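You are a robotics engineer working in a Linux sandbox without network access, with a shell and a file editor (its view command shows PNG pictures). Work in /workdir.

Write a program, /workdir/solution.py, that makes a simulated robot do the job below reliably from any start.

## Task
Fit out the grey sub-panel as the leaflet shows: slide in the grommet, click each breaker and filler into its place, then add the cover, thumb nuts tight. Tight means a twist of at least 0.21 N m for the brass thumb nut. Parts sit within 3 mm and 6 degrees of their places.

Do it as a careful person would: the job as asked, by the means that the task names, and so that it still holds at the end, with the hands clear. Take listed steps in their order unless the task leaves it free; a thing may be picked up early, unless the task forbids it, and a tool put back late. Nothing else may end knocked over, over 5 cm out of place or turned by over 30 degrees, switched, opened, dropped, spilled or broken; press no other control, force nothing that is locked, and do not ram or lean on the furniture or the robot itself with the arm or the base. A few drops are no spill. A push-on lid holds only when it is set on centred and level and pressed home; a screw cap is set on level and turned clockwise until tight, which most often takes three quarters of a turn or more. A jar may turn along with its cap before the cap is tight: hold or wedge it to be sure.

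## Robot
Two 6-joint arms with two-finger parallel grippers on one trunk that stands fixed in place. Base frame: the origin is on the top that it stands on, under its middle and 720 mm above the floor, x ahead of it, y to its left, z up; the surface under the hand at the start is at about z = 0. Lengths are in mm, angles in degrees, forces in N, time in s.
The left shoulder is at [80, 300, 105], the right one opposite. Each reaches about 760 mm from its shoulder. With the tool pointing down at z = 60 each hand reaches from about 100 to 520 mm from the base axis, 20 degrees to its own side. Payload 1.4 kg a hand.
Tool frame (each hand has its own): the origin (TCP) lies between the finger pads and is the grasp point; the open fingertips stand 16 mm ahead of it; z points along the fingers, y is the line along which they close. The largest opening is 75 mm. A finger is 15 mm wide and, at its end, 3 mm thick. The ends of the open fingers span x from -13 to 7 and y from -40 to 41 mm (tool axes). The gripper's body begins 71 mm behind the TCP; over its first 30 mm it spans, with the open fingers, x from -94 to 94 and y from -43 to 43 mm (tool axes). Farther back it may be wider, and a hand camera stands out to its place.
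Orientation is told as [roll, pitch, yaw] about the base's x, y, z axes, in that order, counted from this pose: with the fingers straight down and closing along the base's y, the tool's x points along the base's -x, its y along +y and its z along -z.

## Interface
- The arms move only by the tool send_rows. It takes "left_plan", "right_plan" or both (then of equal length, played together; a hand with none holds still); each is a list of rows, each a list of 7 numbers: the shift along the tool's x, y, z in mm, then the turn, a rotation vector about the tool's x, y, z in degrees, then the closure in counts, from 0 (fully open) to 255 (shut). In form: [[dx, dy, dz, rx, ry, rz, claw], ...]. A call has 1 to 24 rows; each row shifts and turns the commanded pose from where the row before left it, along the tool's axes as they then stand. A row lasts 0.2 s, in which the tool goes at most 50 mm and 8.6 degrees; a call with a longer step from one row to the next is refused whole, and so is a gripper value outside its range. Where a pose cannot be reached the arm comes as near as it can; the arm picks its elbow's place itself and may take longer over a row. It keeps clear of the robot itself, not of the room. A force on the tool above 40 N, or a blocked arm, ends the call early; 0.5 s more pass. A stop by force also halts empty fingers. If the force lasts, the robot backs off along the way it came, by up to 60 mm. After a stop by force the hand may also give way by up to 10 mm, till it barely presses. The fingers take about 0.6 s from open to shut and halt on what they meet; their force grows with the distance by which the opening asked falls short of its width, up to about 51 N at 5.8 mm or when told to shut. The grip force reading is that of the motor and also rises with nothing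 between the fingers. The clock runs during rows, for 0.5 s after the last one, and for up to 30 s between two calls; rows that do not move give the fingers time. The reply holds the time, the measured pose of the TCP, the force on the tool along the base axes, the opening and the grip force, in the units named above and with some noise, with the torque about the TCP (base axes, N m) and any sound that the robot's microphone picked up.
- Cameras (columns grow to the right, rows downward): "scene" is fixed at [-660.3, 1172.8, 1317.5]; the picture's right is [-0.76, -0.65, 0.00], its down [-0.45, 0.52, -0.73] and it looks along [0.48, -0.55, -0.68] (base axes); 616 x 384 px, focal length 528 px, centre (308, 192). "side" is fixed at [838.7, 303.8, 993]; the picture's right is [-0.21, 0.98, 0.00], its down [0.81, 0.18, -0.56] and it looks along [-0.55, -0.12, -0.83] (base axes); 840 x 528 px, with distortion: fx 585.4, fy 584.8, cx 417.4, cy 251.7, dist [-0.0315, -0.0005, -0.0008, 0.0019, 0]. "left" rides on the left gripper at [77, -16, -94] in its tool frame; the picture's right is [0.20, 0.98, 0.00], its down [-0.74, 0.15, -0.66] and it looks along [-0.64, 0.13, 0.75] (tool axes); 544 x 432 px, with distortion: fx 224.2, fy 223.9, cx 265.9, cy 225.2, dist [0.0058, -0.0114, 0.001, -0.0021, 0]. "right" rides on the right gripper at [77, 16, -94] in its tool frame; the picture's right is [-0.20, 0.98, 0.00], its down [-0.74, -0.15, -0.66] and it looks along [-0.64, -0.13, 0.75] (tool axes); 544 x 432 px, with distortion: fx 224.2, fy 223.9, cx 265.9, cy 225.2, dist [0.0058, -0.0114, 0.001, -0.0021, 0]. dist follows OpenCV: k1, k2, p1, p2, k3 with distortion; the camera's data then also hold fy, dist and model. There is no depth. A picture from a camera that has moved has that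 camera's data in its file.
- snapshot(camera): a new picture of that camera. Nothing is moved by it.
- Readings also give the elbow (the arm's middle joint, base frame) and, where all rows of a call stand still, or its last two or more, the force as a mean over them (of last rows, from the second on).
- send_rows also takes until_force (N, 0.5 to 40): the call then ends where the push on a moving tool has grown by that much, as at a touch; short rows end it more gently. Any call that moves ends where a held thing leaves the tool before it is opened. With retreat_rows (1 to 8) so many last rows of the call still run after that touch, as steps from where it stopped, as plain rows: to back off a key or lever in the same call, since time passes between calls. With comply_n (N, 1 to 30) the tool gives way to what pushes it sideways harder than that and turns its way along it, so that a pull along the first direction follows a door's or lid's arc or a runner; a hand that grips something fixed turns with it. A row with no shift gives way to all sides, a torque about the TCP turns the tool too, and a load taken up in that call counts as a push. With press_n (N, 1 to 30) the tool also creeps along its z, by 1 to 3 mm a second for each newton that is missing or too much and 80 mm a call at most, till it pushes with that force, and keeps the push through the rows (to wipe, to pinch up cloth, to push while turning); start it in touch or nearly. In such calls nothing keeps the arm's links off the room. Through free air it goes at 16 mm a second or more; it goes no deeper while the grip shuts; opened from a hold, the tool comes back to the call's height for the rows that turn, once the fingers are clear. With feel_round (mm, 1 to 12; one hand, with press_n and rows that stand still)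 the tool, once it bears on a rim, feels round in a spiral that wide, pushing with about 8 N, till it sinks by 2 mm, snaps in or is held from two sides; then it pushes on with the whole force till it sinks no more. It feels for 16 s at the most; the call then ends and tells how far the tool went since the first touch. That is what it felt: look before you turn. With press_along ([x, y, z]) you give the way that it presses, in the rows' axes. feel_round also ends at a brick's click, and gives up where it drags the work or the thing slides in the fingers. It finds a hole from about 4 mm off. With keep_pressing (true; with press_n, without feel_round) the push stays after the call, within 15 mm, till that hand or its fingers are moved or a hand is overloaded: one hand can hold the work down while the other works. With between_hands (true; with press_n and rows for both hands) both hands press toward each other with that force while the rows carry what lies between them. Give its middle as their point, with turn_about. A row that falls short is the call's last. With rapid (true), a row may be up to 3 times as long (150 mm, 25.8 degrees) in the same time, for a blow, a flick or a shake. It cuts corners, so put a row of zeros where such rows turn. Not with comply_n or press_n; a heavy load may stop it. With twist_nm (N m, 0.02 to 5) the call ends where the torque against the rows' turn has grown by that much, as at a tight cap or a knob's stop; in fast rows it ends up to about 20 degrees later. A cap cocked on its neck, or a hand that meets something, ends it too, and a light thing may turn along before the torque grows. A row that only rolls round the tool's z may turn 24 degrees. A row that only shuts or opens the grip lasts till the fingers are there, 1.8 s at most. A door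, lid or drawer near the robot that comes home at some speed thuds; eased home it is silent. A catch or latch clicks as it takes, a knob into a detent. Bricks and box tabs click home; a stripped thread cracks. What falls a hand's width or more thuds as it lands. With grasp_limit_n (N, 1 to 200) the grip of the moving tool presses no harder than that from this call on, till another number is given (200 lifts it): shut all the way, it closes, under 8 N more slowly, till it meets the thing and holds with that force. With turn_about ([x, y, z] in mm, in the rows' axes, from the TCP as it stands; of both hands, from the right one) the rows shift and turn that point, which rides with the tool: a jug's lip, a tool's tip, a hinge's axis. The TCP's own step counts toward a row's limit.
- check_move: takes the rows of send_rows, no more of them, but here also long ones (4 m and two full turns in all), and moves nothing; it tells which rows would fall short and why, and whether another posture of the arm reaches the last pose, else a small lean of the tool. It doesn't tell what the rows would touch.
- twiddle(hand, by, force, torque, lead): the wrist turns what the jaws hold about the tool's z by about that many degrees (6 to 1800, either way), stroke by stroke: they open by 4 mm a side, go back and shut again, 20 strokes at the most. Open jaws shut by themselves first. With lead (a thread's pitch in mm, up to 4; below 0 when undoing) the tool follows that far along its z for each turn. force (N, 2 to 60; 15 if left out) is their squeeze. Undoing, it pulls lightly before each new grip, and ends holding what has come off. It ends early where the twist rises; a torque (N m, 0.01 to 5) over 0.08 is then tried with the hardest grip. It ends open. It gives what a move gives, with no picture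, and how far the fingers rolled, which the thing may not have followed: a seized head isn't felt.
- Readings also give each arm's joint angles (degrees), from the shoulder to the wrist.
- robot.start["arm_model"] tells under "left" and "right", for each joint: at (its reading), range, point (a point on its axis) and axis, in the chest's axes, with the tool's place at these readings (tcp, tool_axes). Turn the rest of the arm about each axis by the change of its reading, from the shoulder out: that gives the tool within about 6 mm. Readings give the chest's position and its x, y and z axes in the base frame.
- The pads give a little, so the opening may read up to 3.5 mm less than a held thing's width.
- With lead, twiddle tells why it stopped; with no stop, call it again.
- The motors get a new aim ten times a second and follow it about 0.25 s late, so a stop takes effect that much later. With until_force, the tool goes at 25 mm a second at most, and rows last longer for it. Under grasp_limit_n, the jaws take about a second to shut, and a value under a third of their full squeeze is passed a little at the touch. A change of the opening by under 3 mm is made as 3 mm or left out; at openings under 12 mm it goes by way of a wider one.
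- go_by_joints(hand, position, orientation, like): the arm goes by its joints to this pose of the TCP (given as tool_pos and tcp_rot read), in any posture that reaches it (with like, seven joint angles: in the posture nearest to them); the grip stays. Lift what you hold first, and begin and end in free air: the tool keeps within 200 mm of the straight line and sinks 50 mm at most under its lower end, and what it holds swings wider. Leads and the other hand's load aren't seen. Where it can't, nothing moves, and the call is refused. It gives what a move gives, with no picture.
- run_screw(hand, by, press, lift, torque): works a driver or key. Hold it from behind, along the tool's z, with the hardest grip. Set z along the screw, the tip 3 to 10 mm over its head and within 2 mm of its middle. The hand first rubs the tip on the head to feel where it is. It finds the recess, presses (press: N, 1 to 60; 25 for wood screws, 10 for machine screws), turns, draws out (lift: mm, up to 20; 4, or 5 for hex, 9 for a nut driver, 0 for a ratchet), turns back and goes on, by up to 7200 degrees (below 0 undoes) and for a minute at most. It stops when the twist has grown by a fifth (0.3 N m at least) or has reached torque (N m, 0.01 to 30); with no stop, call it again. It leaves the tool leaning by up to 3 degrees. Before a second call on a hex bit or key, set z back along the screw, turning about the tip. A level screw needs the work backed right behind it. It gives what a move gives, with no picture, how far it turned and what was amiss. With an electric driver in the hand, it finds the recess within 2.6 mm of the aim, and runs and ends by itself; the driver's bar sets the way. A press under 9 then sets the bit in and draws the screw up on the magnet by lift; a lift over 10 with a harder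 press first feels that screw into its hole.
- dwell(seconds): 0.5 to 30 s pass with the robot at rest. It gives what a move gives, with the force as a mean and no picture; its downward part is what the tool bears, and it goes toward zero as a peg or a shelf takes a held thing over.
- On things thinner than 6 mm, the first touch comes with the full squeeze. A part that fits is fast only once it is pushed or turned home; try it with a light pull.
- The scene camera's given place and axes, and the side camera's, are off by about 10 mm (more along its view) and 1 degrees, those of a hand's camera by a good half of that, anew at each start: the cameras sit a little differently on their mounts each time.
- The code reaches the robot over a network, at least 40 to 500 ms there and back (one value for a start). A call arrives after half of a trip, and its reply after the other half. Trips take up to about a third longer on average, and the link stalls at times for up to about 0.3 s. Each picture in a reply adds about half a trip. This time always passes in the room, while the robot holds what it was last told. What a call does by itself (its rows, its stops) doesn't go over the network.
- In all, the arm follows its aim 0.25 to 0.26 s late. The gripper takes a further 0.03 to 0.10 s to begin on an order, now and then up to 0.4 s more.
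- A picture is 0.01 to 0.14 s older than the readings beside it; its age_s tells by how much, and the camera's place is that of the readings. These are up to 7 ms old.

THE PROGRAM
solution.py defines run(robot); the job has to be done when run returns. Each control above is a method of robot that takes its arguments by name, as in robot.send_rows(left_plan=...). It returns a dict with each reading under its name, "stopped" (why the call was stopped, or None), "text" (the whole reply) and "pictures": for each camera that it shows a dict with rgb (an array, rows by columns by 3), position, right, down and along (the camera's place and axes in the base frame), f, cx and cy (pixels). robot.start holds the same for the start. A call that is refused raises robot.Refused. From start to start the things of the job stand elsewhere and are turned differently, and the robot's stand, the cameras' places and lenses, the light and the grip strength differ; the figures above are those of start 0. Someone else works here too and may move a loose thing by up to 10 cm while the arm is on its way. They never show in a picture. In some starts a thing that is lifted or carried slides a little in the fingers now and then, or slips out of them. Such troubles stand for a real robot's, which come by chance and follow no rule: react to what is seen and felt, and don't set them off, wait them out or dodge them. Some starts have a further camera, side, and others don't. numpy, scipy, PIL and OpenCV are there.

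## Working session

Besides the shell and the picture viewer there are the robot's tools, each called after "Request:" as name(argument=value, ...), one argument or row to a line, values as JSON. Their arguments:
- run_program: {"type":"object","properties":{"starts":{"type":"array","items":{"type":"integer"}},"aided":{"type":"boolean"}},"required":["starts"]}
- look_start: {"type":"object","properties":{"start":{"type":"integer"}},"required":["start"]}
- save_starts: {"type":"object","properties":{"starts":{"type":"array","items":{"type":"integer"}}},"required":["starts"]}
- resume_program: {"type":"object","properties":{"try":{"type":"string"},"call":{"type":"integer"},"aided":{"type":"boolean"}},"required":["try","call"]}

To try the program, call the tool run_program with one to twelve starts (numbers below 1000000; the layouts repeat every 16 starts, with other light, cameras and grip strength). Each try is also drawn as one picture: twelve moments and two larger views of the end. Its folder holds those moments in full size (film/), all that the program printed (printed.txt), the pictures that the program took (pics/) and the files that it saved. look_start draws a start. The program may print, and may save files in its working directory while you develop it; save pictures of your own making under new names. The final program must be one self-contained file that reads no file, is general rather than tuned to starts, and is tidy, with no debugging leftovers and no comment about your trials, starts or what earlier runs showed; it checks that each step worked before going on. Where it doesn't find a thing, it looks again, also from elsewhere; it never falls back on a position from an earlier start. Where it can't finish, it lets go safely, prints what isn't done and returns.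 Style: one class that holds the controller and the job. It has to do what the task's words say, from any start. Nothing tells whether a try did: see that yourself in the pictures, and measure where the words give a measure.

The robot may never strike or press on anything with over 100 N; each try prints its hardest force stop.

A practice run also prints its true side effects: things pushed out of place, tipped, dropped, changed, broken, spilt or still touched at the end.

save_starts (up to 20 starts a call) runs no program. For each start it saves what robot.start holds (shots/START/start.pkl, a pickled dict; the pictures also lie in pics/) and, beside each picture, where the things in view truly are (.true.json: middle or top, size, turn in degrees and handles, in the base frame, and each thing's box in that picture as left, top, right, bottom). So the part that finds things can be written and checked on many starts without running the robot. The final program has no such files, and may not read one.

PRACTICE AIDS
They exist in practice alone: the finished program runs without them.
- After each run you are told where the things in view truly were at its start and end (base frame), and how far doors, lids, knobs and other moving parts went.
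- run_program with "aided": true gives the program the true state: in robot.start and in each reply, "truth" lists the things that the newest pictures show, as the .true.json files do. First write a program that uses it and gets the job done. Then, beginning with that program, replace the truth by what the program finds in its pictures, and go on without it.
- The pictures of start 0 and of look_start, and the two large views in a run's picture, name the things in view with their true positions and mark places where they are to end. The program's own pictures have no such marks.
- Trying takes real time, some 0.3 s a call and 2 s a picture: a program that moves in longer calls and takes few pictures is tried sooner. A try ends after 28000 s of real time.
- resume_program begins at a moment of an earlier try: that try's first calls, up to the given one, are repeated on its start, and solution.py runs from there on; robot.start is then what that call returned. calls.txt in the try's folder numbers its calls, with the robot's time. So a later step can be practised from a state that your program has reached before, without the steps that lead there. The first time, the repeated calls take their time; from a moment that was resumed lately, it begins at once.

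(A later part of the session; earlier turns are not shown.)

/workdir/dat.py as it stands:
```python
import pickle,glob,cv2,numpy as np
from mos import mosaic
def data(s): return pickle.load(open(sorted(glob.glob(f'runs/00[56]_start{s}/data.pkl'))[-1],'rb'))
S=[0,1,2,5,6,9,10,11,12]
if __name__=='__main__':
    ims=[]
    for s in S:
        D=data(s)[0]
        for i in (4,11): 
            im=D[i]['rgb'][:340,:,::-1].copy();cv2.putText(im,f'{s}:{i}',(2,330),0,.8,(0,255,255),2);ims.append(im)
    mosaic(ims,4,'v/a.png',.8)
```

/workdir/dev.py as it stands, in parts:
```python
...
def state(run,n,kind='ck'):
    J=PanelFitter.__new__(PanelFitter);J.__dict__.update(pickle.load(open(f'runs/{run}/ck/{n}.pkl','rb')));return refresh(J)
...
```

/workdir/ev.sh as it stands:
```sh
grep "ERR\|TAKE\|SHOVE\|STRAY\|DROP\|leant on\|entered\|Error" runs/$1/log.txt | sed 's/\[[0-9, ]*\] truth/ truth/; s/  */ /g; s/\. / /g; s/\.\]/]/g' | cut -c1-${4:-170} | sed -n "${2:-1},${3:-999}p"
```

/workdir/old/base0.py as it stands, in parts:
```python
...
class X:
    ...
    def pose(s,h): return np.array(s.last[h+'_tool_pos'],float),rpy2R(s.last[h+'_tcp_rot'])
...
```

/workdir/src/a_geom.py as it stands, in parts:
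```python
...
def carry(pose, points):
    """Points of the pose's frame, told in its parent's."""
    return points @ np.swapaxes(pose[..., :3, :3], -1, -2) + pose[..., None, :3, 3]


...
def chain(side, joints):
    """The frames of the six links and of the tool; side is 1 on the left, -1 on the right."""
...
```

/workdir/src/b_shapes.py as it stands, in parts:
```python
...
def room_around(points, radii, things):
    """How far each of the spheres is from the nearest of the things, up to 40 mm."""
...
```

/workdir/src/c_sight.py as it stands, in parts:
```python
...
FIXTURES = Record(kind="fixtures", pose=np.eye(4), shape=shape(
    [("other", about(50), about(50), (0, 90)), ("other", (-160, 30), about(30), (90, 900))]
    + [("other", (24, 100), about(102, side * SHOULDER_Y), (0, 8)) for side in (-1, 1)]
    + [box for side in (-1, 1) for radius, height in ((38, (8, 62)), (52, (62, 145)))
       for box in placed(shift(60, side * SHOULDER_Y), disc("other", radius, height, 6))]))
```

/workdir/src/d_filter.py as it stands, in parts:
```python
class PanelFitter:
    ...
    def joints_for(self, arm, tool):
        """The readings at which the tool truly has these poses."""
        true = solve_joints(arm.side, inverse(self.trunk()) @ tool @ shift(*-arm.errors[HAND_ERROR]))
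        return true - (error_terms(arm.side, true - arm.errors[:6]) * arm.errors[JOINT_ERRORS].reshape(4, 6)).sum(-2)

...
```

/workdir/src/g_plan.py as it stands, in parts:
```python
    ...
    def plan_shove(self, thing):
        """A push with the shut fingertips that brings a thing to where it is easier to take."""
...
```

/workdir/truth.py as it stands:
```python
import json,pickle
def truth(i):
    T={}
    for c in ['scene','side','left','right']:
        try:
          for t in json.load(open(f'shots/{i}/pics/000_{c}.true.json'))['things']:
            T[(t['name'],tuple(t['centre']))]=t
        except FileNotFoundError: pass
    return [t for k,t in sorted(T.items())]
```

```bash
cd /workdir; for r in 150 166 153; do echo == $r; grep -n -B3 -A1 "stopped.*\(40 N\|above\|limit\|overload\)" runs/036_start$r/log.txt | cut -c1-330 | head -14; done; bash ev.sh 036_start157 1 999 170 | tail -62 | head -14
```

```text
== 150
592-     == press [ 2.   0.6 -1.6  0.4 -1.7 -0.8]
593-  #419 r 3 {'until_force': 8} t587 F[-7.0, -4.3, 33.2] M[-0.33, -0.72, -0.13] w57.4 
594-     miss [-1.  -0.4  6.4 -0.2  0.2  0. ]
595:  #420 r 3 {'until_force': 8} t589 F[1.1, 0.3, 0.5] M[-0.05, 0.02, 0.0] w57.4 stopped in row 3 (right hand): the force on the tool passed its limit at 41 N (the readings are from after the stop); the commanded pose is now the measured one
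596-     miss [-0.6 -0.2 17.2  0.6 -0.8 -0.3]
== 166
168-  #125 l 2  t238 F[0.7, -0.8, 0.2] M[-0.01, -0.02, -0.05] w74.9 
169-     miss [-0.5 -0.5 -0.6 -0.2  0.1 -0.1]
170-  #126 l 3  t240 F[-1.1, 1.7, -0.6] M[-0.08, -0.06, -0.01] w60.5 
171:  #127 l 5  t241 F[2.2, -1.1, 0.5] M[0.01, 0.02, 0.02] w61.6 stopped in row 5 (left hand): the force on the tool passed its limit at 40 N (the readings are from after the stop); the commanded pose is now the measured one
172-     miss [ -2.    2.4 -22.9   0.5   0.2   0. ]
== 153
601-     == press [ 1.6 -0.1 -1.5  0.5 -0.6 -0.1]
602-  #400 r 3 {'until_force': 8} t754 F[-11.4, -5.5, 33.5] M[-0.17, -0.56, -0.22] w57.5 
603-     miss [-1.7  0.5  5.9  0.   0.4  0.1]
604:  #401 r 3 {'until_force': 8} t755 F[-0.8, -0.3, 7.2] M[-0.09, 0.34, 0.01] w57.5 stopped in row 3 (right hand): the force on the tool passed its limit at 42 N (the readings are from after the stop); the commanded pose is now the measured one
605-     miss [-3.3 -0.3 15.9  0.2  0.2 -0. ]
--
632-     == press [ 1.3  0.4 -1.9  0.7 -0.4  0.1]
633-  #416 r 3 {'until_force': 8} t779 F[-9.7, -4.5, 34.1] M[-0.23, -0.53, -0.12] w57.5 
634-     miss [-1.9  0.1  6.1  0.   0.3 -0. ]
635:  #417 r 3 {'until_force': 8} t780 F[-1.1, -0.3, 6.4] M[-0.15, 0.31, 0.03] w57.5 stopped in row 2 (right hand): the force on the tool passed its limit at 41 N (the readings are from after the stop); the commanded pose is now the measured one
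636-     miss [-2.6  0.  16.2  0.2 -0.  -0. ]
 STRAY= [287 243 64] tilt 12 colour 1.7 edges 1.5 showing 7.4 gap -3.2 [289 244 56 -11 -4 85]
 entered []
ERR no nut is found 
STRAY? nut [484 271 176] truth [((295.0, 243.0, 68.0), 0)]
 STRAY= [531 269 6] tilt 174 colour 0.0 edges -0.0 showing 2.0 gap -4.4 [ 530 270 15 -178 6 177]
 STRAY= [542 263 67] tilt 65 colour -0.1 edges 0.2 showing 11.2 gap -1.2 [539 270 63 55 -43 44]
 entered []
ERR no nut is found 
STRAY? nut [484 271 176] truth [((295.0, 243.0, 68.0), 0)]
 STRAY= [520 252 32] tilt 62 colour 0.1 edges -0.0 showing 9.0 gap 0.7 [526 247 27 -62 10 58]
 STRAY= [534 248 12] tilt 131 colour 0.0 edges -0.0 showing 2.5 gap -3.4 [ 527 250 18 -143 -34 -65]
 entered []
ERR no nut is found 
STRAY? nut [484 271 176] truth [((295.0, 243.0, 68.0), 0)]
```

```bash
cd /workdir; for r in 150 166 156 172; do echo == $r; bash ev.sh 036_start$r 1 999 130 | grep -A2 "SHOVE\|no way\|held up\|at \[ *5[0-9] -15"; done; echo; bash ev.sh 036_start153 1 999 130 | grep -B1 -A3 "no way"
```

```text
== 150
SHOVE blue33 right at [ 53 -154 12 90 -0 94] -> [ 98 -153 12 90 -0 94] room 6.0
TAKE blue33 right tilt 90 w 58 at [ 98 -153 12 90 -0 93] -> [ 193 -205 12 90 0 -168] last False cost 28
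TAKE blue53 left tilt 45 w 58 at [ 192 -206 12 90 0 -169] -> [195 316 0 0 0 6] last False cost 21
== 166
TAKE blue17 right tilt 0 w 36 at [ 54 -154 12 90 -0 93] -> [ 167 -138 12 90 0 11] last False cost 36
TAKE blue82 right tilt 180 w 61 at [ 167 -140 12 90 0 10] -> [ 207 -162 12 90 0 0] last False cost 27
TAKE blue83 right tilt 45 w 58 at [ 206 -163 12 90 0 -1] -> [ 187 -197 0 0 0 -152] last False cost 22
== 156
SHOVE yellow9 left at [ 139 -242 12 90 -0 170] -> [ 139 -197 12 90 -0 170] room 5.0
TAKE yellow9 left tilt 160 w 61 at [ 139 -185 12 90 -0 168] -> [103 13 12 90 0 147] last False cost 34
TAKE yellow76 left tilt 45 w 58 at [102 14 12 90 0 146] -> [129 95 0 0 0 -59] last False cost 24
== 172
SHOVE yellow29 right at [ 139 -242 12 90 -0 170] -> [ 140 -197 12 90 -0 170] room 2.5
TAKE yellow29 right tilt 0 w 54 at [ 131 -199 12 90 -0 143] -> [ 287 -400 12 90 0 -60] last False cost 44
ERR the fingers do not get to the yellow 

TAKE white61 right tilt 0 w 58 at [ 404 -502 0 0 0 126] -> [ 235 -227 14 0 0 -1] last True cost 9
ERR no way is found to bring a yellow to its place 
ERR no way is found to bring a yellow to its place 
SHOVE yellow9 right at [ 126 -281 0 0 0 93] -> [ 129 -172 0 0 0 93] room 0.6
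TAKE yellow9 right tilt 0 w 58 at [ 99 -183 0 0 0 116] -> [ 234 -252 14 0 0 -1] last True cost 8
TAKE blue10 right tilt 180 w 61 at [ 291 -435 12 90 0 76] -> [ 363 -508 12 90 0 -110] last False cost 26
```

```bash
cd /workdir; sed -n 152,186p runs/036_start166/log.txt | cut -c1-220; bash ev.sh 030_start105 1 999 130 | grep -B1 -A2 "no way\|SHOVE\|126 -281"
```

```text
  #115 l 2  t223 F[-0.5, 2.2, -0.5] M[-0.02, 0.0, 0.0] w13.3 
  #116 l 3  t225 F[0.1, 0.3, 0.5] M[0.04, 0.02, -0.01] w24.5 
  #117 l 7  t227 F[0.1, -0.5, -0.3] M[0.01, 0.01, 0.02] w24.5 
     miss [ 0.3 -0.6 -2.8  0.  -0.   0. ]
  #118 look l PLACED grommet ('0.86', array([ 0.1,  0. ,  0.5, -0.8, -0.5, -0.1]))
CK 118 advance 1 green missing [] t227 cpu 26
TAKE green20 left tilt 160 w 61 at [ 445.  -74.   25.   90.    0. -164.] -> [220. 422.  25.  90.   0. -98.] last False cost 31
  #119 l 17  t232 F[-1.8, 1.6, -0.3] M[0.02, -0.05, -0.01] w74.9 
  #120 look l pan1:0.67/1.7 gre20:0.70/0.7 yel30:0.84/0.6 lea53:1.00/3.0 nut31:0.52/0.8 cov28:0.69/0.1
  #121 l 3  t234 F[1.4, -2.8, -0.4] M[0.0, 0.02, -0.01] w74.9 
     miss [ 0.5  1.  -2.9  0.5  0.4  0.3]
  #122 l 5 {'until_force': 20} t236 F[0.1, -0.7, 0.1] M[-0.02, 0.0, -0.01] w74.9 
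     miss [ 1.2  1.1  3.  -0.1 -0.6  0.4]
  #123 look l gre20:0.59/1.4
  #124 l 2  t237 F[-1.0, 1.1, 0.4] M[0.0, 0.01, 0.02] w74.9 
     miss [ 0.1  1.8  0.5  0.1 -0.  -0.3]
  #125 l 2  t238 F[0.7, -0.8, 0.2] M[-0.01, -0.02, -0.05] w74.9 
     miss [-0.5 -0.5 -0.6 -0.2  0.1 -0.1]
  #126 l 3  t240 F[-1.1, 1.7, -0.6] M[-0.08, -0.06, -0.01] w60.5 
  #127 l 5  t241 F[2.2, -1.1, 0.5] M[0.01, 0.02, 0.02] w61.6 stopped in row 5 (left hand): the force on the tool passed its limit at 40 N (the readings are from after the stop); the commanded pose is now the measured one
     miss [ -2.    2.4 -22.9   0.5   0.2   0. ]
  #128 l 3 {'until_force': 25} t243 F[-0.5, 1.1, -2.5] M[0.03, -0.06, 0.01] w60.5 
     miss [-2.2 -0.1 -3.2  0.3  0.4  0.2]
  #129 l 21  t248 F[1.1, -0.3, -3.0] M[0.0, 0.02, 0.02] w60.5 
  #130 look l cov28:0.74/0.9 nut46:0.63/0.3 LOAD True 0.05>0.71 [ 2.7 12.8 -0.6]
  #131 l 2 {'until_force': 15} t250 F[0.4, 0.4, -0.6] M[0.03, -0.01, 0.03] w60.5 
     miss [-0.   1.2  0.6  0.  -0.3 -0.1]
  #132 l 2  t251 F[0.4, 0.1, -0.4] M[-0.01, 0.0, -0.05] w60.5 
     miss [-0.5  0.3 -0.2  0.2 -0.2  0.4]
  #133 l 4 {'press_n': 3} t252 F[-0.8, -1.8, 2.6] M[-0.11, 0.17, 0.03] w60.5 
  #134 l 2  t253 F[-1.5, -0.1, -2.4] M[0.0, -0.01, -0.06] w60.5 
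  #135 l 3  t255 F[-0.3, 0.0, -0.9] M[0.02, 0.01, 0.01] w74.5 
  #136 l 7  t257 F[-0.2, 0.7, -0.4] M[0.0, -0.05, -0.04] w74.5 
     miss [ 1.6  0.6 -1.   0.1 -0.2 -0.1]
  #137 look l gre66:0.86/4.4 cov28:0.73/0.8
TAKE white101 right tilt 0 w 58 at [ 408 -493 0 0 0 134] -> [ 235 -227 14 0 0 179] last True cost 9
SHOVE yellow59 right at [ 126 -282 0 0 0 94] -> [ 129 -172 0 0 0 94] room 4.7
TAKE yellow102 right tilt 0 w 58 at [ 109 -178 0 0 0 111] -> [ 234 -252 14 0 0 -1] last True cost 9
TAKE blue3 right tilt 160 w 61 at [ 291 -435 12 90 0 76] -> [ 358 -494 12 90 0 -94] last False cost 27
```

```bash
cd /workdir; export OMP_NUM_THREADS=1 OPENBLAS_NUM_THREADS=1; grep -n "^CK 62[0-9]\|^CK 63[0-9]\|#6[23][0-9] check" runs/036_start153/log.txt | cut -c1-170; cat > t89.py <<'E'
from dev import *
def nominal(J,arm,q,w):
    sp=arm.spheres[arm.spheres[:,0]==6];T=chain(arm.side,q)[:,6];p=carry(T,sp[:,1:4])+(sp[:,5]*w/2)[:,None]*T[:,None,:3,Y]
    r=room_around(p,sp[:,4],[FIXTURES]);return r[:,sp[:,1]<50].min(),r[:,sp[:,1]>50].min()
for run,n,num in(('036_start153',627,9),)*3:
    J=state(run,n);J.random=np.random.default_rng();t=[t for t in J.things if t.number==num][0];print(run,t.kind,t.pose[:3,3])
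    old=J.pushing_hand
    def ph(arm,thing,way,length):
        r=old(arm,thing,way,length)
        if r.room>-3:
            q=J.joints_for(arm,np.array(r.stations));print(arm.name,way[:2],length,'room %.1f'%r.room,'nominal',np.round(nominal(J,arm,q,0)))
        else: print(arm.name[0],way[:2],length,'%.0f'%r.room,end='; ')
        return r
    J.pushing_hand=ph;J.allowed=lambda *a:False;t0=time.time();J.plan_shove(t);print(time.time()-t0)
E
python3 t89.py
```

```text
971:CK 625 advance 8 yellow missing [] t1136 cpu 56
973:  #627 check right hand would fall short: row 16, 17 (row 16: the arm would meet the robot's body; short by 18.0 mm and 0.0 degrees; another posture of the arm rea
975:CK 627 tidy t1141 cpu 59
976:CK 627 advance 8 yellow missing [] t1141 cpu 59
977:  #628 check right hand would fall short: row 16, 17 (row 16: the arm would meet the robot's body; short by 37.0 mm and 1.0 degrees; another posture of the arm rea
979:CK 628 tidy t1141 cpu 61
980:CK 628 advance 8 yellow missing [] t1141 cpu 61
981:  #629 check every row is in reach
982:  #630 check right hand would fall short: row 16, 17 (row 16: the arm would meet the robot's body; short by 30.0 mm and 1.0 degrees; another posture of the arm rea
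996:CK 637 advance 8 yellow missing ['yellow'] t1165 cpu 64
036_start153 yellow [ 125.92 -281.49    0.  ]
right [0.02 1.  ] 110 room -2.6 nominal [16. 39.]
l [0.02 1.  ] 110 -3; right [0.02 1.  ] 75 room 2.1 nominal [15. 13.]
l [0.02 1.  ] 75 -6; r [-0.02 -1.  ] 110 -6; l [-0.02 -1.  ] 110 -21; 0.9727301597595215
036_start153 yellow [ 125.92 -281.49    0.  ]
right [0.02 1.  ] 110 room 2.5 nominal [15. 23.]
l [0.02 1.  ] 110 -4; r [0.02 1.  ] 75 -5; l [0.02 1.  ] 75 -3; r [-0.02 -1.  ] 110 -7; l [-0.02 -1.  ] 110 -12; 0.9444952011108398
036_start153 yellow [ 125.92 -281.49    0.  ]
right [0.02 1.  ] 110 room -1.0 nominal [14. 40.]
l [0.02 1.  ] 110 -6; right [0.02 1.  ] 75 room -1.1 nominal [15. 13.]
l [0.02 1.  ] 75 -9; r [-0.02 -1.  ] 110 -6; l [-0.02 -1.  ] 110 -20; 1.0465717315673828
```

```bash
cd /workdir && ls && wc -l src/* && cat build.py && python3 build.py && wc solution.py
```

```text
bases.pkl
build.py
cal0.pkl
cal1.pkl
cal10.pkl
cal11.pkl
cal12.pkl
cal2.pkl
cal5.pkl
cal6.pkl
cal9.pkl
ck
colours.pkl
dat.py
dev.py
devbase.py
e1.py
e2.py
e3.py
e4.py
e5.py
e6.py
e60.py
e61.py
e62.py
e63.py
e64.py
e65.py
e66.py
e67.py
e68.py
e69.py
e70.py
e71.py
e72.py
e73.py
e74.py
e75.py
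e76.py
e77.py
e78.py
e80.py
e81.py
e82.py
ed.py
ev.sh
gather.py
lg.py
lk
log.txt
meas.pkl
mon.txt
mos.py
o0.txt
o1.txt
o2.txt
okbad.pkl
old
ov
ovs.py
par.sh
pics
pix.npy
pix2.npy
routes.pkl
runs
shots
solution.py
src
start0
t1.py
t10.py
t11.py
t12.py
t13.py
t14.py
t15.py
t16.py
t17.py
t17b.py
t18.py
t19.py
t2.py
t20.py
t21.py
t22.py
t23.py
t24.py
t25.py
t26.py
t27.py
t28.py
t29.py
t3.py
t30.py
t31.py
t32.py
t33.py
t34.py
t35.py
t36.py
t37.py
t38.py
t39.py
t4.py
t40.py
t41.py
t42.py
t43.py
t44.py
t45.py
t46.py
t47.py
t48.py
t49.py
t5.py
t50.py
t51.py
t52.py
t53.py
t54.py
t55.py
t56.py
t57.py
t58.py
t59.py
t6.py
t60.py
t61.py
t62.py
t63.py
t64.py
t65.py
t66.py
t67.py
t68.py
t69.py
t7.py
t70.py
t71.py
t72.py
t73.py
t74.py
t75.py
t76.py
t77.py
t78.py
t79.py
t8.py
t80.py
t81.py
t82.py
t83.py
t84.py
t85.py
t86.py
t87.py
t88.py
t89.py
t9.py
t90.py
t91.py
t92.py
t93.py
t94.py
t95.py
truth.py
v
vw.py
x1.py
x10.py
x2.py
x3.py
x4.py
x5.py
x6.py
x7.py
x8.py
x9.py
zm.py
zz.py
   120 src/a_geom.py
   357 src/b_shapes.py
   236 src/c_sight.py
   150 src/c_stray.py
   169 src/d_filter.py
   219 src/e_look.py
   216 src/f_move.py
   150 src/g_plan.py
   162 src/h_survey.py
   122 src/i_handle.py
   210 src/j_job.py
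    18 src/z_run.py
  2129 total
import sys,glob,pickle,zlib,base64
src=''.join(open(f).read() for f in sorted(glob.glob('src/[a-z]_*.py')))
if len(sys.argv)==1: open('solution.py','w').write(src);sys.exit()
st='STATE=None;CALL=0\n'
if len(sys.argv)>2:
    st='STATE=%r;CALL=%s\n'%(base64.b64encode(zlib.compress(open(f'runs/{sys.argv[2]}/ck/{sys.argv[3]}.pkl','rb').read())).decode(),sys.argv[3])
open('solution.py','w').write(src+open('devbase.py').read()+st+open(sys.argv[1]).read())
  2129  14624 120374 solution.py
```

```bash
cd /workdir && cat src/a_geom.py src/b_shapes.py
```

```text
"""Fit out the sub-panel: grommet, breakers and fillers, cover and thumb nuts.

Lengths are in mm and angles in degrees; a pose is a 4 x 4 matrix. The hand cameras
find the things and, in the same filter, the errors of the arms' own readings.
"""
import itertools
import re
from types import SimpleNamespace as Record

import cv2
import numpy as np
from scipy.spatial.transform import Rotation

X, Y, Z = 0, 1, 2
BATCH = 40000  # So many pairs of a point or ray and a box are worked out at once.


def shift(x=0.0, y=0.0, z=0.0):
    """A translation; arrays give a stack of them."""
    offset = np.stack(np.broadcast_arrays(x, y, z), -1)
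    pose = np.tile(np.eye(4), offset.shape[:-1] + (1, 1))
    pose[..., :3, 3] = offset
    return pose


def turn(axis, degrees):
    """A rotation about a coordinate axis; an array gives a stack of them."""
    angle = np.radians(degrees)
    pose = np.tile(np.eye(4), np.shape(angle) + (1, 1))
    i, j = (axis + 1) % 3, (axis + 2) % 3
    pose[..., i, i] = pose[..., j, j] = np.cos(angle)
    pose[..., j, i] = np.sin(angle)
    pose[..., i, j] = -np.sin(angle)
    return pose


def nudge(pose, twist):
    """The pose shifted, and turned about its own origin, along its parent's axes."""
    twist = np.asarray(twist, float)
    moved = shift(*(pose[:3, 3] + twist[..., :3]).T)
    moved[..., :3, :3] = Rotation.from_rotvec(twist[..., 3:], degrees=True).as_matrix() @ pose[:3, :3]
    return moved


def twist_between(start, end):
    """The twist with which nudge takes start to end."""
    spin = Rotation.from_matrix(end[..., :3, :3] @ np.swapaxes(start[..., :3, :3], -1, -2))
    return np.concatenate([end[..., :3, 3] - start[..., :3, 3], spin.as_rotvec(degrees=True)], -1)


def inverse(pose):
    return np.linalg.inv(pose)


def carry(pose, points):
    """Points of the pose's frame, told in its parent's."""
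    return points @ np.swapaxes(pose[..., :3, :3], -1, -2) + pose[..., None, :3, 3]


def norm(vectors):
    return np.linalg.norm(vectors, axis=-1)


def grid(*axes):
    """Every combination of the values, one array for each axis."""
    return [a.ravel() for a in np.meshgrid(*axes, indexing="ij")]


# The arms: six turning joints, each after a fixed step from the one before.
DOWN = turn(Y, 180)
JOINT_AXES = (Z, Y, Y, Y, X, Z)
JOINT_STEPS = shift(*np.transpose([(60, 0, 105), (20, 0, 0), (0, 0, 264), (245, 0, 60), (0, 0, -74), (0, 0, 0)]))
WRIST_TO_TOOL = DOWN @ shift(44, 0, 166.3)
JOINT_LOW = np.array([-144, -84, -68, -170, -84, -114])
JOINT_HIGH = np.array([144, 110, 81, -4.5, 84, 114])
SHOULDER_Y = 300

# An arm's errors, by their spread: for each joint an offset, a gain, a sag under the hand's weight
# and play; then the shift of the hand on the wrist, and the shift and turn of its camera.
ARM_ERRORS = np.array([3, 3, 3, 3, 3, 3,
                       0.1, 0.25, 0.15, 0.15, 0.1, 0.1,
                       0.01, 0.07, 0.04, 0.8, 1.3, 0.1,
                       0.13, 0.07, 0.09, 0.12, 0.15, 0.08,
                       0.8, 0.8, 0.8, 5, 5, 5, 0.5, 0.5, 0.5])
TRUNK_ERRORS = np.array([4, 0.15, 1.2])  # Its height, roll and pitch over the table.
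JOINT_ERRORS, PLAY, HAND_ERROR, MOUNT_ERROR = slice(0, 24), slice(18, 24), slice(24, 27), slice(27, 33)


def chain(side, joints):
    """The frames of the six links and of the tool; side is 1 on the left, -1 on the right."""
    frame, frames = shift(y=side * SHOULDER_Y), []
    for i, axis in enumerate(JOINT_AXES):
        frame = frame @ JOINT_STEPS[i] @ turn(axis, joints[..., i])
        frames.append(frame)
    return np.stack(frames + [frame @ WRIST_TO_TOOL], -3)


def solve_joints(side, tool):
    """The joint angles for tool poses; NaN where the arm is too short."""
    wrist = shift(-60, -side * SHOULDER_Y, -105) @ tool @ inverse(WRIST_TO_TOOL)
    swing = np.arctan2(wrist[..., Y, 3], wrist[..., X, 3])
    wrist = turn(Z, -np.degrees(swing)) @ wrist
    pitch = np.arctan2(wrist[..., X, Z], wrist[..., Z, Z])
    roll = -np.arcsin(np.clip(wrist[..., Y, Z], -1, 1))
    spin = np.arctan2(wrist[..., Y, X], wrist[..., Y, Y])
    out, up = wrist[..., X, 3] - 20 + 74 * np.sin(pitch), wrist[..., Z, 3] + 74 * np.cos(pitch)
    upper, fore, span = 264, np.hypot(245, 60), np.hypot(out, up)
    with np.errstate(invalid="ignore"):
        lean = np.arctan2(out, up) - np.arccos((upper**2 + span**2 - fore**2) / (2 * upper * span))
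        bend = np.arctan2(245, -60) - np.arccos((upper**2 + fore**2 - span**2) / (2 * upper * fore))
    return np.degrees(np.stack([swing, lean, bend, pitch - lean - bend, roll, spin], -1))


def error_terms(side, joints):
    """What each joint's offset, gain, sag and play is multiplied by at these joint angles."""
    links = chain(side, joints)
    levers = carry(links[..., 6, :, :], np.array([[-40.0, 0, -110]])) - links[..., :6, :3, 3]
    axes = np.stack([links[..., i, :3, axis] for i, axis in enumerate(JOINT_AXES)], -2)
    ones = np.ones_like(joints)
    return np.stack([ones, np.radians(joints), np.cross(axes, levers)[..., Z] / -100, ones], -2)


# The hands, told for the right one; the left one is its mirror image in y.
OPEN_WIDTH = 75.0
FINGER_OUTLINES = {
    -1: ((5.9, -23.1, -70.9), (5.6, -23.4, -47.7), (5.6, -8.1, -10.8), (5.5, -5.5, 4.3), (5.7, -3.1, 16.3),
         (5.8, 0.3, 14.5), (-7.2, -0.4, 15.3), (-53.5, -2.3, -38.8)),
    1: ((-63.4, 2.6, -47.6), (-9.3, -1.0, 10.6), (4.8, -0.6, 16.5), (6.0, 1.9, 15.9), (5.7, 4.7, 1.3),
        (6.2, 6.6, -11.5), (5.8, 24.4, -53.5), (6.6, 23.7, -61.5), (-17.5, 16.7, -66.0)),
}


def claw_for(width):
    return int(round(np.clip(255 * (1 - width / OPEN_WIDTH), 0, 255)))


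def camera_pose(picture):
    pose = shift(*picture["position"])
    pose[:3, :3] = Rotation.from_matrix(np.transpose([picture[axis] for axis in ("right", "down", "along")])).as_matrix()
    return pose


def arm_spheres(side):
    """Rows of link, x, y, z, radius and finger (-1, 1, or 0 for none) that cover an arm with its hand shut."""
    rows = [(1, 0, 0, z, 48, 0) for z in (165, 215, 264)]
    rows += [(2, x, 0, 60, 48, 0) for x in (50, 115, 180, 245)] + [(3, x, 0, -74, 51, 0) for x in (0, 64)]
    rows += [(6, -44, 0, -125, 42, 0)]
    rows += [(6, x, y, -84, 13, 0) for x in (-83, -57, -31, -5) for y in (-32, -11, 11, 32)]
    rows += [(6, x, y - 16 * side, z, 14, 0) for x, z in ((88, -91), (96, -104), (70, -110)) for y in (-11, 11)]
    rows += [(6, 30, -8 * side, -115, 16, 0)] + [(6, -88, y, -61, 12.3, 0) for y in (-46, -23, 0, 23, 46)]
    for z in (14.5, 9, 3, -4, -11, -22, -35, -48, -62):
        radius = np.interp(z, (-48, -11, 4, 16), (11.5, 4, 2.7, 1.5))
        edge = np.interp(z, (-48, 16), (-62, -6))
        for sign in (-1, 1):
            rows += [(6, x, sign * radius, z, radius, sign) for x in np.linspace(edge + radius, 6 - radius, 3)]
            rows += [(6, x, 0, z, 0, sign) for x in (edge, 6) if z > -40]
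    return np.array(rows)


# Colours come in clouds: brightness against the table's (as a logarithm), redness, greenness, and their spreads.
CLOUDS = {
    "wood": [(0.2, 0.17, 0.01, 0.11, 0.05, 0.014), (0.05, 0.28, 0.01, 0.14, 0.06, 0.014), (-0.15, 0.35, 0.01, 0.18, 0.06, 0.015),
             (-0.5, 0.32, 0.01, 0.3, 0.055, 0.017)],
    "dark": [(-0.42, -0.03, -0.01, 0.3, 0.05, 0.014), (-0.15, 0.03, 0.005, 0.2, 0.05, 0.015), (-1.45, 0.13, -0.01, 0.35, 0.11, 0.02)],
    "sheen": [(0.22, 0.03, 0.005, 0.14, 0.035, 0.012)],
    "shade": [(-0.25, 0.06, 0.003, 0.22, 0.03, 0.01)],
    "light": [(0.46, -0.06, 0, 0.17, 0.06, 0.014)],
    "glare": [(0.55, 0.07, 0.015, 0.15, 0.04, 0.014)],
    "yellow": [(0.42, 0.2, 0.04, 0.15, 0.07, 0.018), (0.25, 0.43, 0.1, 0.24, 0.1, 0.03), (-0.3, 0.85, 0.19, 0.5, 0.13, 0.06)],
    "red": [(0.08, 0.4, -0.2, 0.25, 0.13, 0.05), (-0.5, 1.0, -0.46, 0.45, 0.25, 0.13)],
    "green": [(0.1, -0.15, 0.28, 0.25, 0.07, 0.1), (-0.6, -0.2, 0.58, 0.5, 0.16, 0.18)],
    "blue": [(0.2, -0.48, -0.06, 0.23, 0.13, 0.02), (-0.5, -0.75, -0.09, 0.45, 0.22, 0.03)],
}

# The things are made of boxes. Each material has its clouds and its usual colour on a top and on a side.
MATERIALS = {
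    "wood": ("wood", (0.52, 0.40, 0.28)),
    "steel": ("light glare sheen shade dark", (0.56, 0.57, 0.58), (0.38, 0.41, 0.43)),
    "floor": ("light glare sheen shade dark", (0.36, 0.39, 0.41)),
    "base": ("dark shade sheen", (0.20, 0.20, 0.21), (0.08, 0.08, 0.08)),
    "copper": ("wood dark shade glare yellow red", (0.90, 0.60, 0.42), (0.22, 0.12, 0.08)),
    "stud": ("light glare sheen shade dark", (0.75, 0.75, 0.75), (0.50, 0.52, 0.53)),
    "body": ("dark shade sheen", (0.17, 0.17, 0.18)),
    "blue": ("blue", (0.20, 0.36, 0.70)),
    "yellow": ("yellow glare", (0.77, 0.57, 0.14)),
    "red": ("red", (0.68, 0.13, 0.12)),
    "green": ("green", (0.18, 0.48, 0.23)),
    "white": ("light glare sheen shade", (0.74, 0.73, 0.70)),
    "plate": ("light glare sheen shade", (0.60, 0.61, 0.62)),
    "paper": ("light glare sheen shade dark yellow red green blue", (0.74, 0.73, 0.70)),
    "rubber": ("dark shade sheen", (0.12, 0.12, 0.13)),
    "brass": ("yellow glare light", (0.62, 0.43, 0.10)),
    "other": (" ".join(CLOUDS), (0, 0, 0)),
}
NUMBER = {name: number for number, name in enumerate(MATERIALS)}


def shape(boxes):
    """Boxes (material, x range, y range, z range[, pose]) as arrays, with points along their edges."""
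    boxes = [(*box, np.eye(4))[:5] for box in boxes]
    spans = np.array([box[1:4] for box in boxes], float)
    frames = np.array([box[4] for box in boxes]) @ shift(*spans.mean(-1).T)
    half = np.ptp(spans, axis=-1) / 2
    corners = carry(frames, half[:, None] * list(itertools.product((-1, 1), repeat=3))).reshape(-1, 3)
    middle = (corners.min(0) + corners.max(0)) / 2
    radius = norm(corners - middle).max()
    edges = [np.zeros((0, 6))]
    for box, frame, size in zip(boxes, frames, half):
        for axis in np.flatnonzero(size > 1.9) if box[0] != "other" else ():
            count = max(1, int(2 * size[axis] / np.clip(radius / 25, 2.5, 8)))
            spots = np.roll(np.transpose(grid((2 * np.arange(count) + 1) / count - 1, (-1, 1), (-1, 1))), axis, 1)
            edges.append(np.c_[carry(frame, spots * size), np.tile(frame[:3, axis], (len(spots), 1))])
    edges = np.vstack(edges)
    spans = zip(corners.min(0), corners.max(0))
    lattice = np.transpose(grid(*(np.linspace(low, high, min(int((high - low) / 22) + 2, 12)) for low, high in spans)))
    return Record(boxes=boxes, frames=frames, half=half, material=np.array([NUMBER[box[0]] for box in boxes]), edges=edges,
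                  corners=corners, middle=middle, radius=radius, footprint=lattice,
                  landmarks=corners[:8][np.argsort(corners[:8, Z])[:4]],
                  hull=np.r_[corners[::len(corners) // 50 + 1], edges[::len(edges) // 60 + 1, :3]])


def placed(pose, boxes):
    return [(*box[:4], pose @ box[4]) for box in boxes]


def about(half, centre=0.0):
    return centre - half, centre + half


def disc(material, radius, height, sides):
    chord = about(radius * np.tan(np.pi / sides))
    return [(material, about(radius), chord, height, turn(Z, 360 * i / sides)) for i in range(sides // 2)]


WALL_BESIDE_PANEL = 690.0
SIGHT = 350.0
BACK_OFF = 45.0
LIFT = 35.0
PITCH = 25.4
ROW_X = 45.0
SEAT_Z = 14.0
RIM_Z = 55.6
STUD_Y = 103.0
STUD_TOP = 76.6
THREAD_PITCH = 1.0
THREAD_TURN = 2160.0
TIGHT = 0.36
NOTCH = (-106.5, 0.0, 25.6)


def panel_boxes():
    """The panel's x points away from its notch."""
    boxes = [("floor", about(105), about(122), (0, 3)), ("steel", (105, 108), about(125), (0, RIM_Z)),
             ("steel", (-108, -105), about(18), (0, NOTCH[Z])), ("base", about(81.6), about(81.6), (3, SEAT_Z)),
             ("copper", about(8), about(78), (SEAT_Z, 15.8))]
    for s in (-1, 1):
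        boxes += [("steel", about(105), about(1.5, s * 123.5), (0, RIM_Z)),
                  ("steel", (-108, -105), (s * 18, s * 125), (0, RIM_Z)),
                  ("steel", about(11.7), (s * 125, s * 146.8), (0, 2.5)),
                  ("stud", about(5.1), about(5.1, s * STUD_Y), (3, 54.7)),
                  ("stud", about(2.3), about(2.3, s * STUD_Y), (54.7, STUD_TOP))]
        boxes += [("base", about(1.8, s * x), about(78), (SEAT_Z, 20.2)) for x in (13.2, 76.8)]
        boxes += [("base", about(81.6), (s * 78, s * 81.6), (SEAT_Z, 20.2))]
        boxes += [("copper", about(12, s * ROW_X), about(1.22, (i - 2.5) * PITCH), (SEAT_Z, 21.5)) for i in range(6)]
    return boxes


def breaker_boxes(colour, poles):
    """A breaker stands on its z = 0, with its length along x."""
    half = poles * PITCH / 2 - 0.4
    boxes = [("body", about(29), about(half), (0, 40)), (colour, about(18), about(half), (40, 54))]
    return boxes + ([("rubber", about(3.25), about(half - 6.2), (54, 61))] if colour != "white" else [])


def cover_boxes():
    """The cover's axes are the panel's when it is on."""
    sheet = (0, 2.5)
    boxes = [("plate", about(25), about(78), sheet), ("rubber", about(6.25), about(30), (sheet[1], 26))]
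    for s in (-1, 1):
        boxes += [("plate", (s * 65, s * 108), about(125), sheet), ("plate", about(65), (s * 78, s * 125), sheet)]
    return boxes


POLES = {"green": 2, "red": 2, "blue": 1, "yellow": 1, "white": 1}
SHAPES = {
    **{colour: shape(breaker_boxes(colour, poles)) for colour, poles in POLES.items()},
    "panel": shape(panel_boxes()),
    "cover": shape(cover_boxes()),
    "grommet": shape([("rubber", about(2.2), about(17.8), (3.5, 33.5))]
                     + [("rubber", (s * 2.2, s * 7), about(21.4), (0, 33.5)) for s in (-1, 1)]),
    "nut": shape(disc("brass", 13.4, (6.5, 18), 16) + disc("brass", 6.5, (0, 6.5), 6)),
    "leaflet": shape([("paper", (0, 3), about(210), (0, 301), shift(z=3) @ turn(Y, 30))]),
}


# The ways in which each kind can rest, and whether they are usual.
UPRIGHT, ON_SIDE, ON_END, UPSIDE_DOWN = np.eye(4), turn(X, 90), turn(Y, 90), turn(X, 180)
TUMBLES = {**{colour: [(UPRIGHT, 1), (ON_SIDE, 1), (ON_END, 0)] for colour in POLES},
           "white": [(UPRIGHT, 1), (ON_SIDE, 1), (ON_END, 0), (UPSIDE_DOWN, 0)], "grommet": [(UPRIGHT, 1)],
           "nut": [(UPRIGHT, 1), (ON_SIDE, 0), (UPSIDE_DOWN, 0)], "cover": [(UPRIGHT, 1)], "leaflet": [(UPRIGHT, 1)]}

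# Left leaning like this, a thing rights itself; so the hand need not lean as far to turn it over.
LEANS = {"nut": [turn(X, 15), turn(X, 105)]}


def resting(kind, tumble):
    """The pose in which a thing, so tumbled, rests on the table over the origin."""
    corners = carry(tumble, SHAPES[kind].corners)
    low, high = corners.min(0), corners.max(0)
    return shift(*-(low + high)[:2] / 2, -low[Z]) @ tumble


def is_flat(pose):
    return np.abs(pose[Z, :3]).max() > 0.9999


def flattened(pose):
    """The pose, turned to lie flat on a face if it is within 20 degrees of that."""
    up = np.round(0.53 * pose[Z, :3])
    return nudge(pose, (0, 0, 0, *np.degrees(Rotation.align_vectors((0, 0, 1), pose[:3, :3] @ up)[0].as_rotvec()))) if up.any() else pose


def settled(form, pose):
    """The pose, flattened about the thing's middle and let down onto the table."""
    flat = flattened(pose @ shift(*form.middle)) @ shift(*-form.middle)
    return shift(z=-carry(flat, form.corners)[:, Z].min()) @ flat


def askew(kind, poses):
    """For each pose: 0 in a usual way of resting, 1 in an unusual one, else 2."""
    misfits = [(np.minimum(norm(poses[:, Z, :3] - tumble[Z, :3]), norm(poses[:, Z, :3] * (-1, -1, 1) - tumble[Z, :3])), usual)
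               for tumble, usual in TUMBLES[kind]]
    return np.min([np.where(misfit < 0.01, 1 - usual, 2) for misfit, usual in misfits], 0)


def grasps(frame, width, yaws, tilts, fitting_tilt=-1, aside=0, depth=6):
    """Grasps from above whose fingertips reach so deep past the frame's origin; at yaw 0 they close along its y."""
    return [Record(tool=frame @ turn(Z, yaw) @ DOWN @ shift(aside) @ turn(Y, tilt) @ shift(z=depth - 16), width=width,
                   opening=min(width + 22, OPEN_WIDTH), tilt=abs(tilt), fits=abs(tilt) <= fitting_tilt, cost=aside / 4)
            for yaw in yaws for tilt in sorted({*tilts, *np.negative(tilts)})]


def breaker_grasps(colour, poles):
    height = SHAPES[colour].corners[:, Z].max()
    return (grasps(shift(z=26), 58, (90, 270), (0, 8, 16, 30, 60, 75, 90, 105, 120, 135), 16)
            + grasps(shift(z=30), 58, (90, 270), (37, 42, 45, 48, 53))
            + grasps(shift(z=31), 58, (90, 270), (0, 8, 16), 16, aside=12.3 * poles - 8.3)
            + grasps(shift(z=26), poles * PITCH - 0.8, (0, 180), (0, 20, 45, 70, 90, 110))
            + grasps(shift(z=height / 2) @ turn(X, 90), height, (0, 180), (0, 20, 40, 140, 160, 180)))


GRASPS = {
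    **{colour: breaker_grasps(colour, poles) for colour, poles in POLES.items()},
    "grommet": grasps(shift(z=21), 14, (90, 270), (0, 10, 20, 32, 44), 10)
    + grasps(shift(z=24), 14, (90, 270), (20, 35), 35) + grasps(shift(z=19), 43, (0, 180), (0, 20, 45))
    + grasps(shift(z=24), 43, (0, 180), (41, 43, 45), depth=0) + grasps(shift(z=17), 43, (0, 180), (60, 75, 90, 105, 120), depth=1),
    "cover": grasps(shift(z=14.5), 12.5, (90, 270), (0, 10, 20, 30, 40), 40),
    "nut": grasps(shift(z=11), 28, range(0, 360, 30), (0,), 0) + grasps(shift(z=13), 28, range(0, 360, 30), (20, 35, 45))
    + grasps(shift(z=13), 28, (90, 270), (50, 55, 70, 90, 110)) + grasps(shift(z=8), 28, (90, 270), (140, 145, 160, 180), depth=3),
}


def spare_grasps(thing, random):
    """Random grasps from above by any two opposite faces, for a thing that lies in a tight spot or askew."""
    form, holds = thing.shape, []
    solid = np.concatenate([carry(frame, np.transpose(grid(*(np.linspace(-size, size, int(size / 1.5) + 2) for size in half))))
                            for frame, half in zip(form.frames, form.half)])
    origins = random.choice(solid[norm(solid - form.middle) < 45], 9000)
    closings = random.choice(np.array([np.eye(4), turn(Z, 90), turn(X, 90)]), len(origins))
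    tools = random.choice(form.frames, len(origins)) @ closings @ turn(Y, random.uniform(0, 360, len(origins)))
    tools[:, :3, 3] = origins
    tools = tools @ turn(Z, random.choice((0, 180), len(origins))) @ shift(z=-10)
    for tool in tools[(thing.pose @ tools)[:, Z, Z] < -0.65][:1000]:
        points = carry(inverse(tool), solid)
        x, y, z = points.T
        between = (z < 15) & (x < 5) & (x > np.interp(z, (-48, 16), (-62, -6)))
        low, high = y[between].min(initial=0), y[between].max(initial=0)
        pads = [points[between & (z > -8) & (np.abs(y - face) < 0.5), ::2] for face in (low, high)]
        if 6 < high - low < 66 and min(map(len, pads)) > 5 and z[(np.abs(x) < 94) & (np.abs(y) < 62)].min() > -45:
            patch = (np.minimum(pads[0].max(0), pads[1].max(0)) - np.maximum(pads[0].min(0), pads[1].min(0))).min()
            margin = min(random.choice((9, 14, 22)), OPEN_WIDTH - high + low)
            holds += [Record(tool=tool @ shift(y=(low + high) / 2), width=high - low, opening=high - low + margin, tilt=0,
                             fits=False, cost=30 / max(patch, 1) + 20 / margin)] * int(patch > 4)
    return holds


def row_of_places(x, colours):
    """The places of a row, from the panel's left; each is entered a little aside from the one before."""
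    ends = np.cumsum([POLES[colour] for colour in colours])
    return [Record(kind=colour, pose=shift(x, (3 - end + POLES[colour] / 2) * PITCH, SEAT_Z),
                   lift=72, level=11, entered=5.2, home=2, aside=-5 * (end > POLES[colour])) for colour, end in zip(colours, ends)]


# What the leaflet shows, in its order. A part comes in from the height lift, is aimed at the height level
# is in below the height entered, and home below the height home.
PLACES = [Record(kind="grommet", pose=shift(*NOTCH) @ shift(z=-3.5), lift=50, level=37, entered=24, home=6, aside=0),
          *row_of_places(ROW_X, ("green", "yellow", "blue", "yellow", "white")),
          *row_of_places(-ROW_X, ("blue", "white", "yellow", "blue", "red")),
          Record(kind="cover", pose=shift(z=RIM_Z), lift=45, level=25, entered=5, home=3, aside=0),
          *(Record(kind="nut", pose=shift(0, y, RIM_Z + 2.5), lift=40, level=22, entered=11, home=11, aside=0)
            for y in (STUD_Y, -STUD_Y))]
INVENTORY = [place.kind for place in PLACES] + ["leaflet"]


def gaps(points, frames, half):
    """The distance from each point to the nearest of the boxes; below zero inside one."""
    back, parts = inverse(frames).transpose(1, 0, 2)[:3], []
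    for part in np.array_split(points, 1 + len(points) * len(half) // BATCH):
        beyond = np.abs(back[..., :3] @ part.T + back[..., 3:]) - half.T[..., None]
        parts.append((np.sqrt((beyond.clip(0) ** 2).sum(0)) + beyond.max(0).clip(None, 0)).min(0))
    return np.concatenate(parts)


def centred(grip, nominal):
    """A thing's pose in the tool's frame once the fingers have shut on it: they centre and square it."""
    _, _, _, _, tilt, _ = twist_between(nominal, grip)
    pivot = carry(grip @ inverse(nominal), np.zeros((1, 3)))[0]
    return shift(pivot[X], 0, pivot[Z]) @ turn(Y, tilt) @ nominal


def room_around(points, radii, things):
    """How far each of the spheres is from the nearest of the things, up to 40 mm."""
    room, radii = np.full(points.shape[:-1], 40.0), np.broadcast_to(radii, points.shape[:-1])
    low, high = points - (radii + 40)[..., None], points + (radii + 40)[..., None]
    for thing in things:
        corners = carry(thing.pose, thing.shape.corners)
        near = np.ones(room.shape, bool)
        for axis in (Z, Y, X):
            near &= (low[..., axis] < corners[:, axis].max()) & (high[..., axis] > corners[:, axis].min())
        if near.any():
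            distances = gaps(points[near], thing.pose @ thing.shape.frames, thing.shape.half) - radii[near]
            room[near] = np.minimum(room[near], distances)
    return room


def cheapest_chain(costs, is_goal, step_cost=6):
    """The cheapest way from pose 0 to a goal in up to five moves, as (grasp, pose) pairs, with its cost.

    costs[pose, grasp] is paid at both ends of a move."""
    values, choices = np.where(is_goal, 0, np.inf), []
    for _ in range(5):
        arrivals = costs + values[:, None]
        departures = costs + arrivals.min(0) + step_cost
        choices.append((departures.argmin(1), arrivals.argmin(0)))
        values = np.where(is_goal, 0, departures.min(1))
    steps, pose = [], 0
    for grasp_at, pose_by in reversed(choices):
        if not is_goal[pose]:
            steps.append((grasp_at[pose], pose_by[grasp_at[pose]]))
            pose = steps[-1][1]
    return values[0], steps


def gather(things):
    """The boxes of several things, in the base frame."""
    return Record(frames=np.concatenate([thing.pose @ thing.shape.frames for thing in things]),
                  half=np.concatenate([thing.shape.half for thing in things]),
                  material=np.concatenate([thing.shape.material for thing in things]))


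def cast(eyes, rays, boxes):
    """For each ray, from one eye or its own: how far along it the first box lies, its material and how level the face is."""
    if len(rays) * len(boxes.half) > 2 * BATCH:
        parts = np.array_split(np.arange(len(rays)), len(rays) * len(boxes.half) // BATCH + 1)
        results = [cast(eyes[part] if eyes.ndim > 1 else eyes, rays[part], boxes) for part in parts]
        return [np.concatenate(result) for result in zip(*results)]
    back = inverse(boxes.frames).transpose(1, 0, 2)[:3].astype(np.float32)
    start = back[..., :3] @ np.float32(eyes).reshape(-1, 3).T + back[..., 3:]
    slope = 1 / (back[..., :3] @ np.float32(rays).T + 1e-12)
    middle, spread = -start * slope, np.float32(boxes.half.T[..., None]) * np.abs(slope)
    entries = middle - spread
    entry = entries.max(0)
    entry[(entry > (middle + spread).min(0)) | (entry < 0)] = np.inf
    box, ray = entry.argmin(0), np.arange(len(rays))
    hit = np.isfinite(entry[box, ray])
    level = np.where(hit, boxes.frames[box, Z, entries[:, box, ray].argmax(0)] ** 2, 1)
    return entry[box, ray], np.where(hit, boxes.material[box], NUMBER["wood"]), level
```

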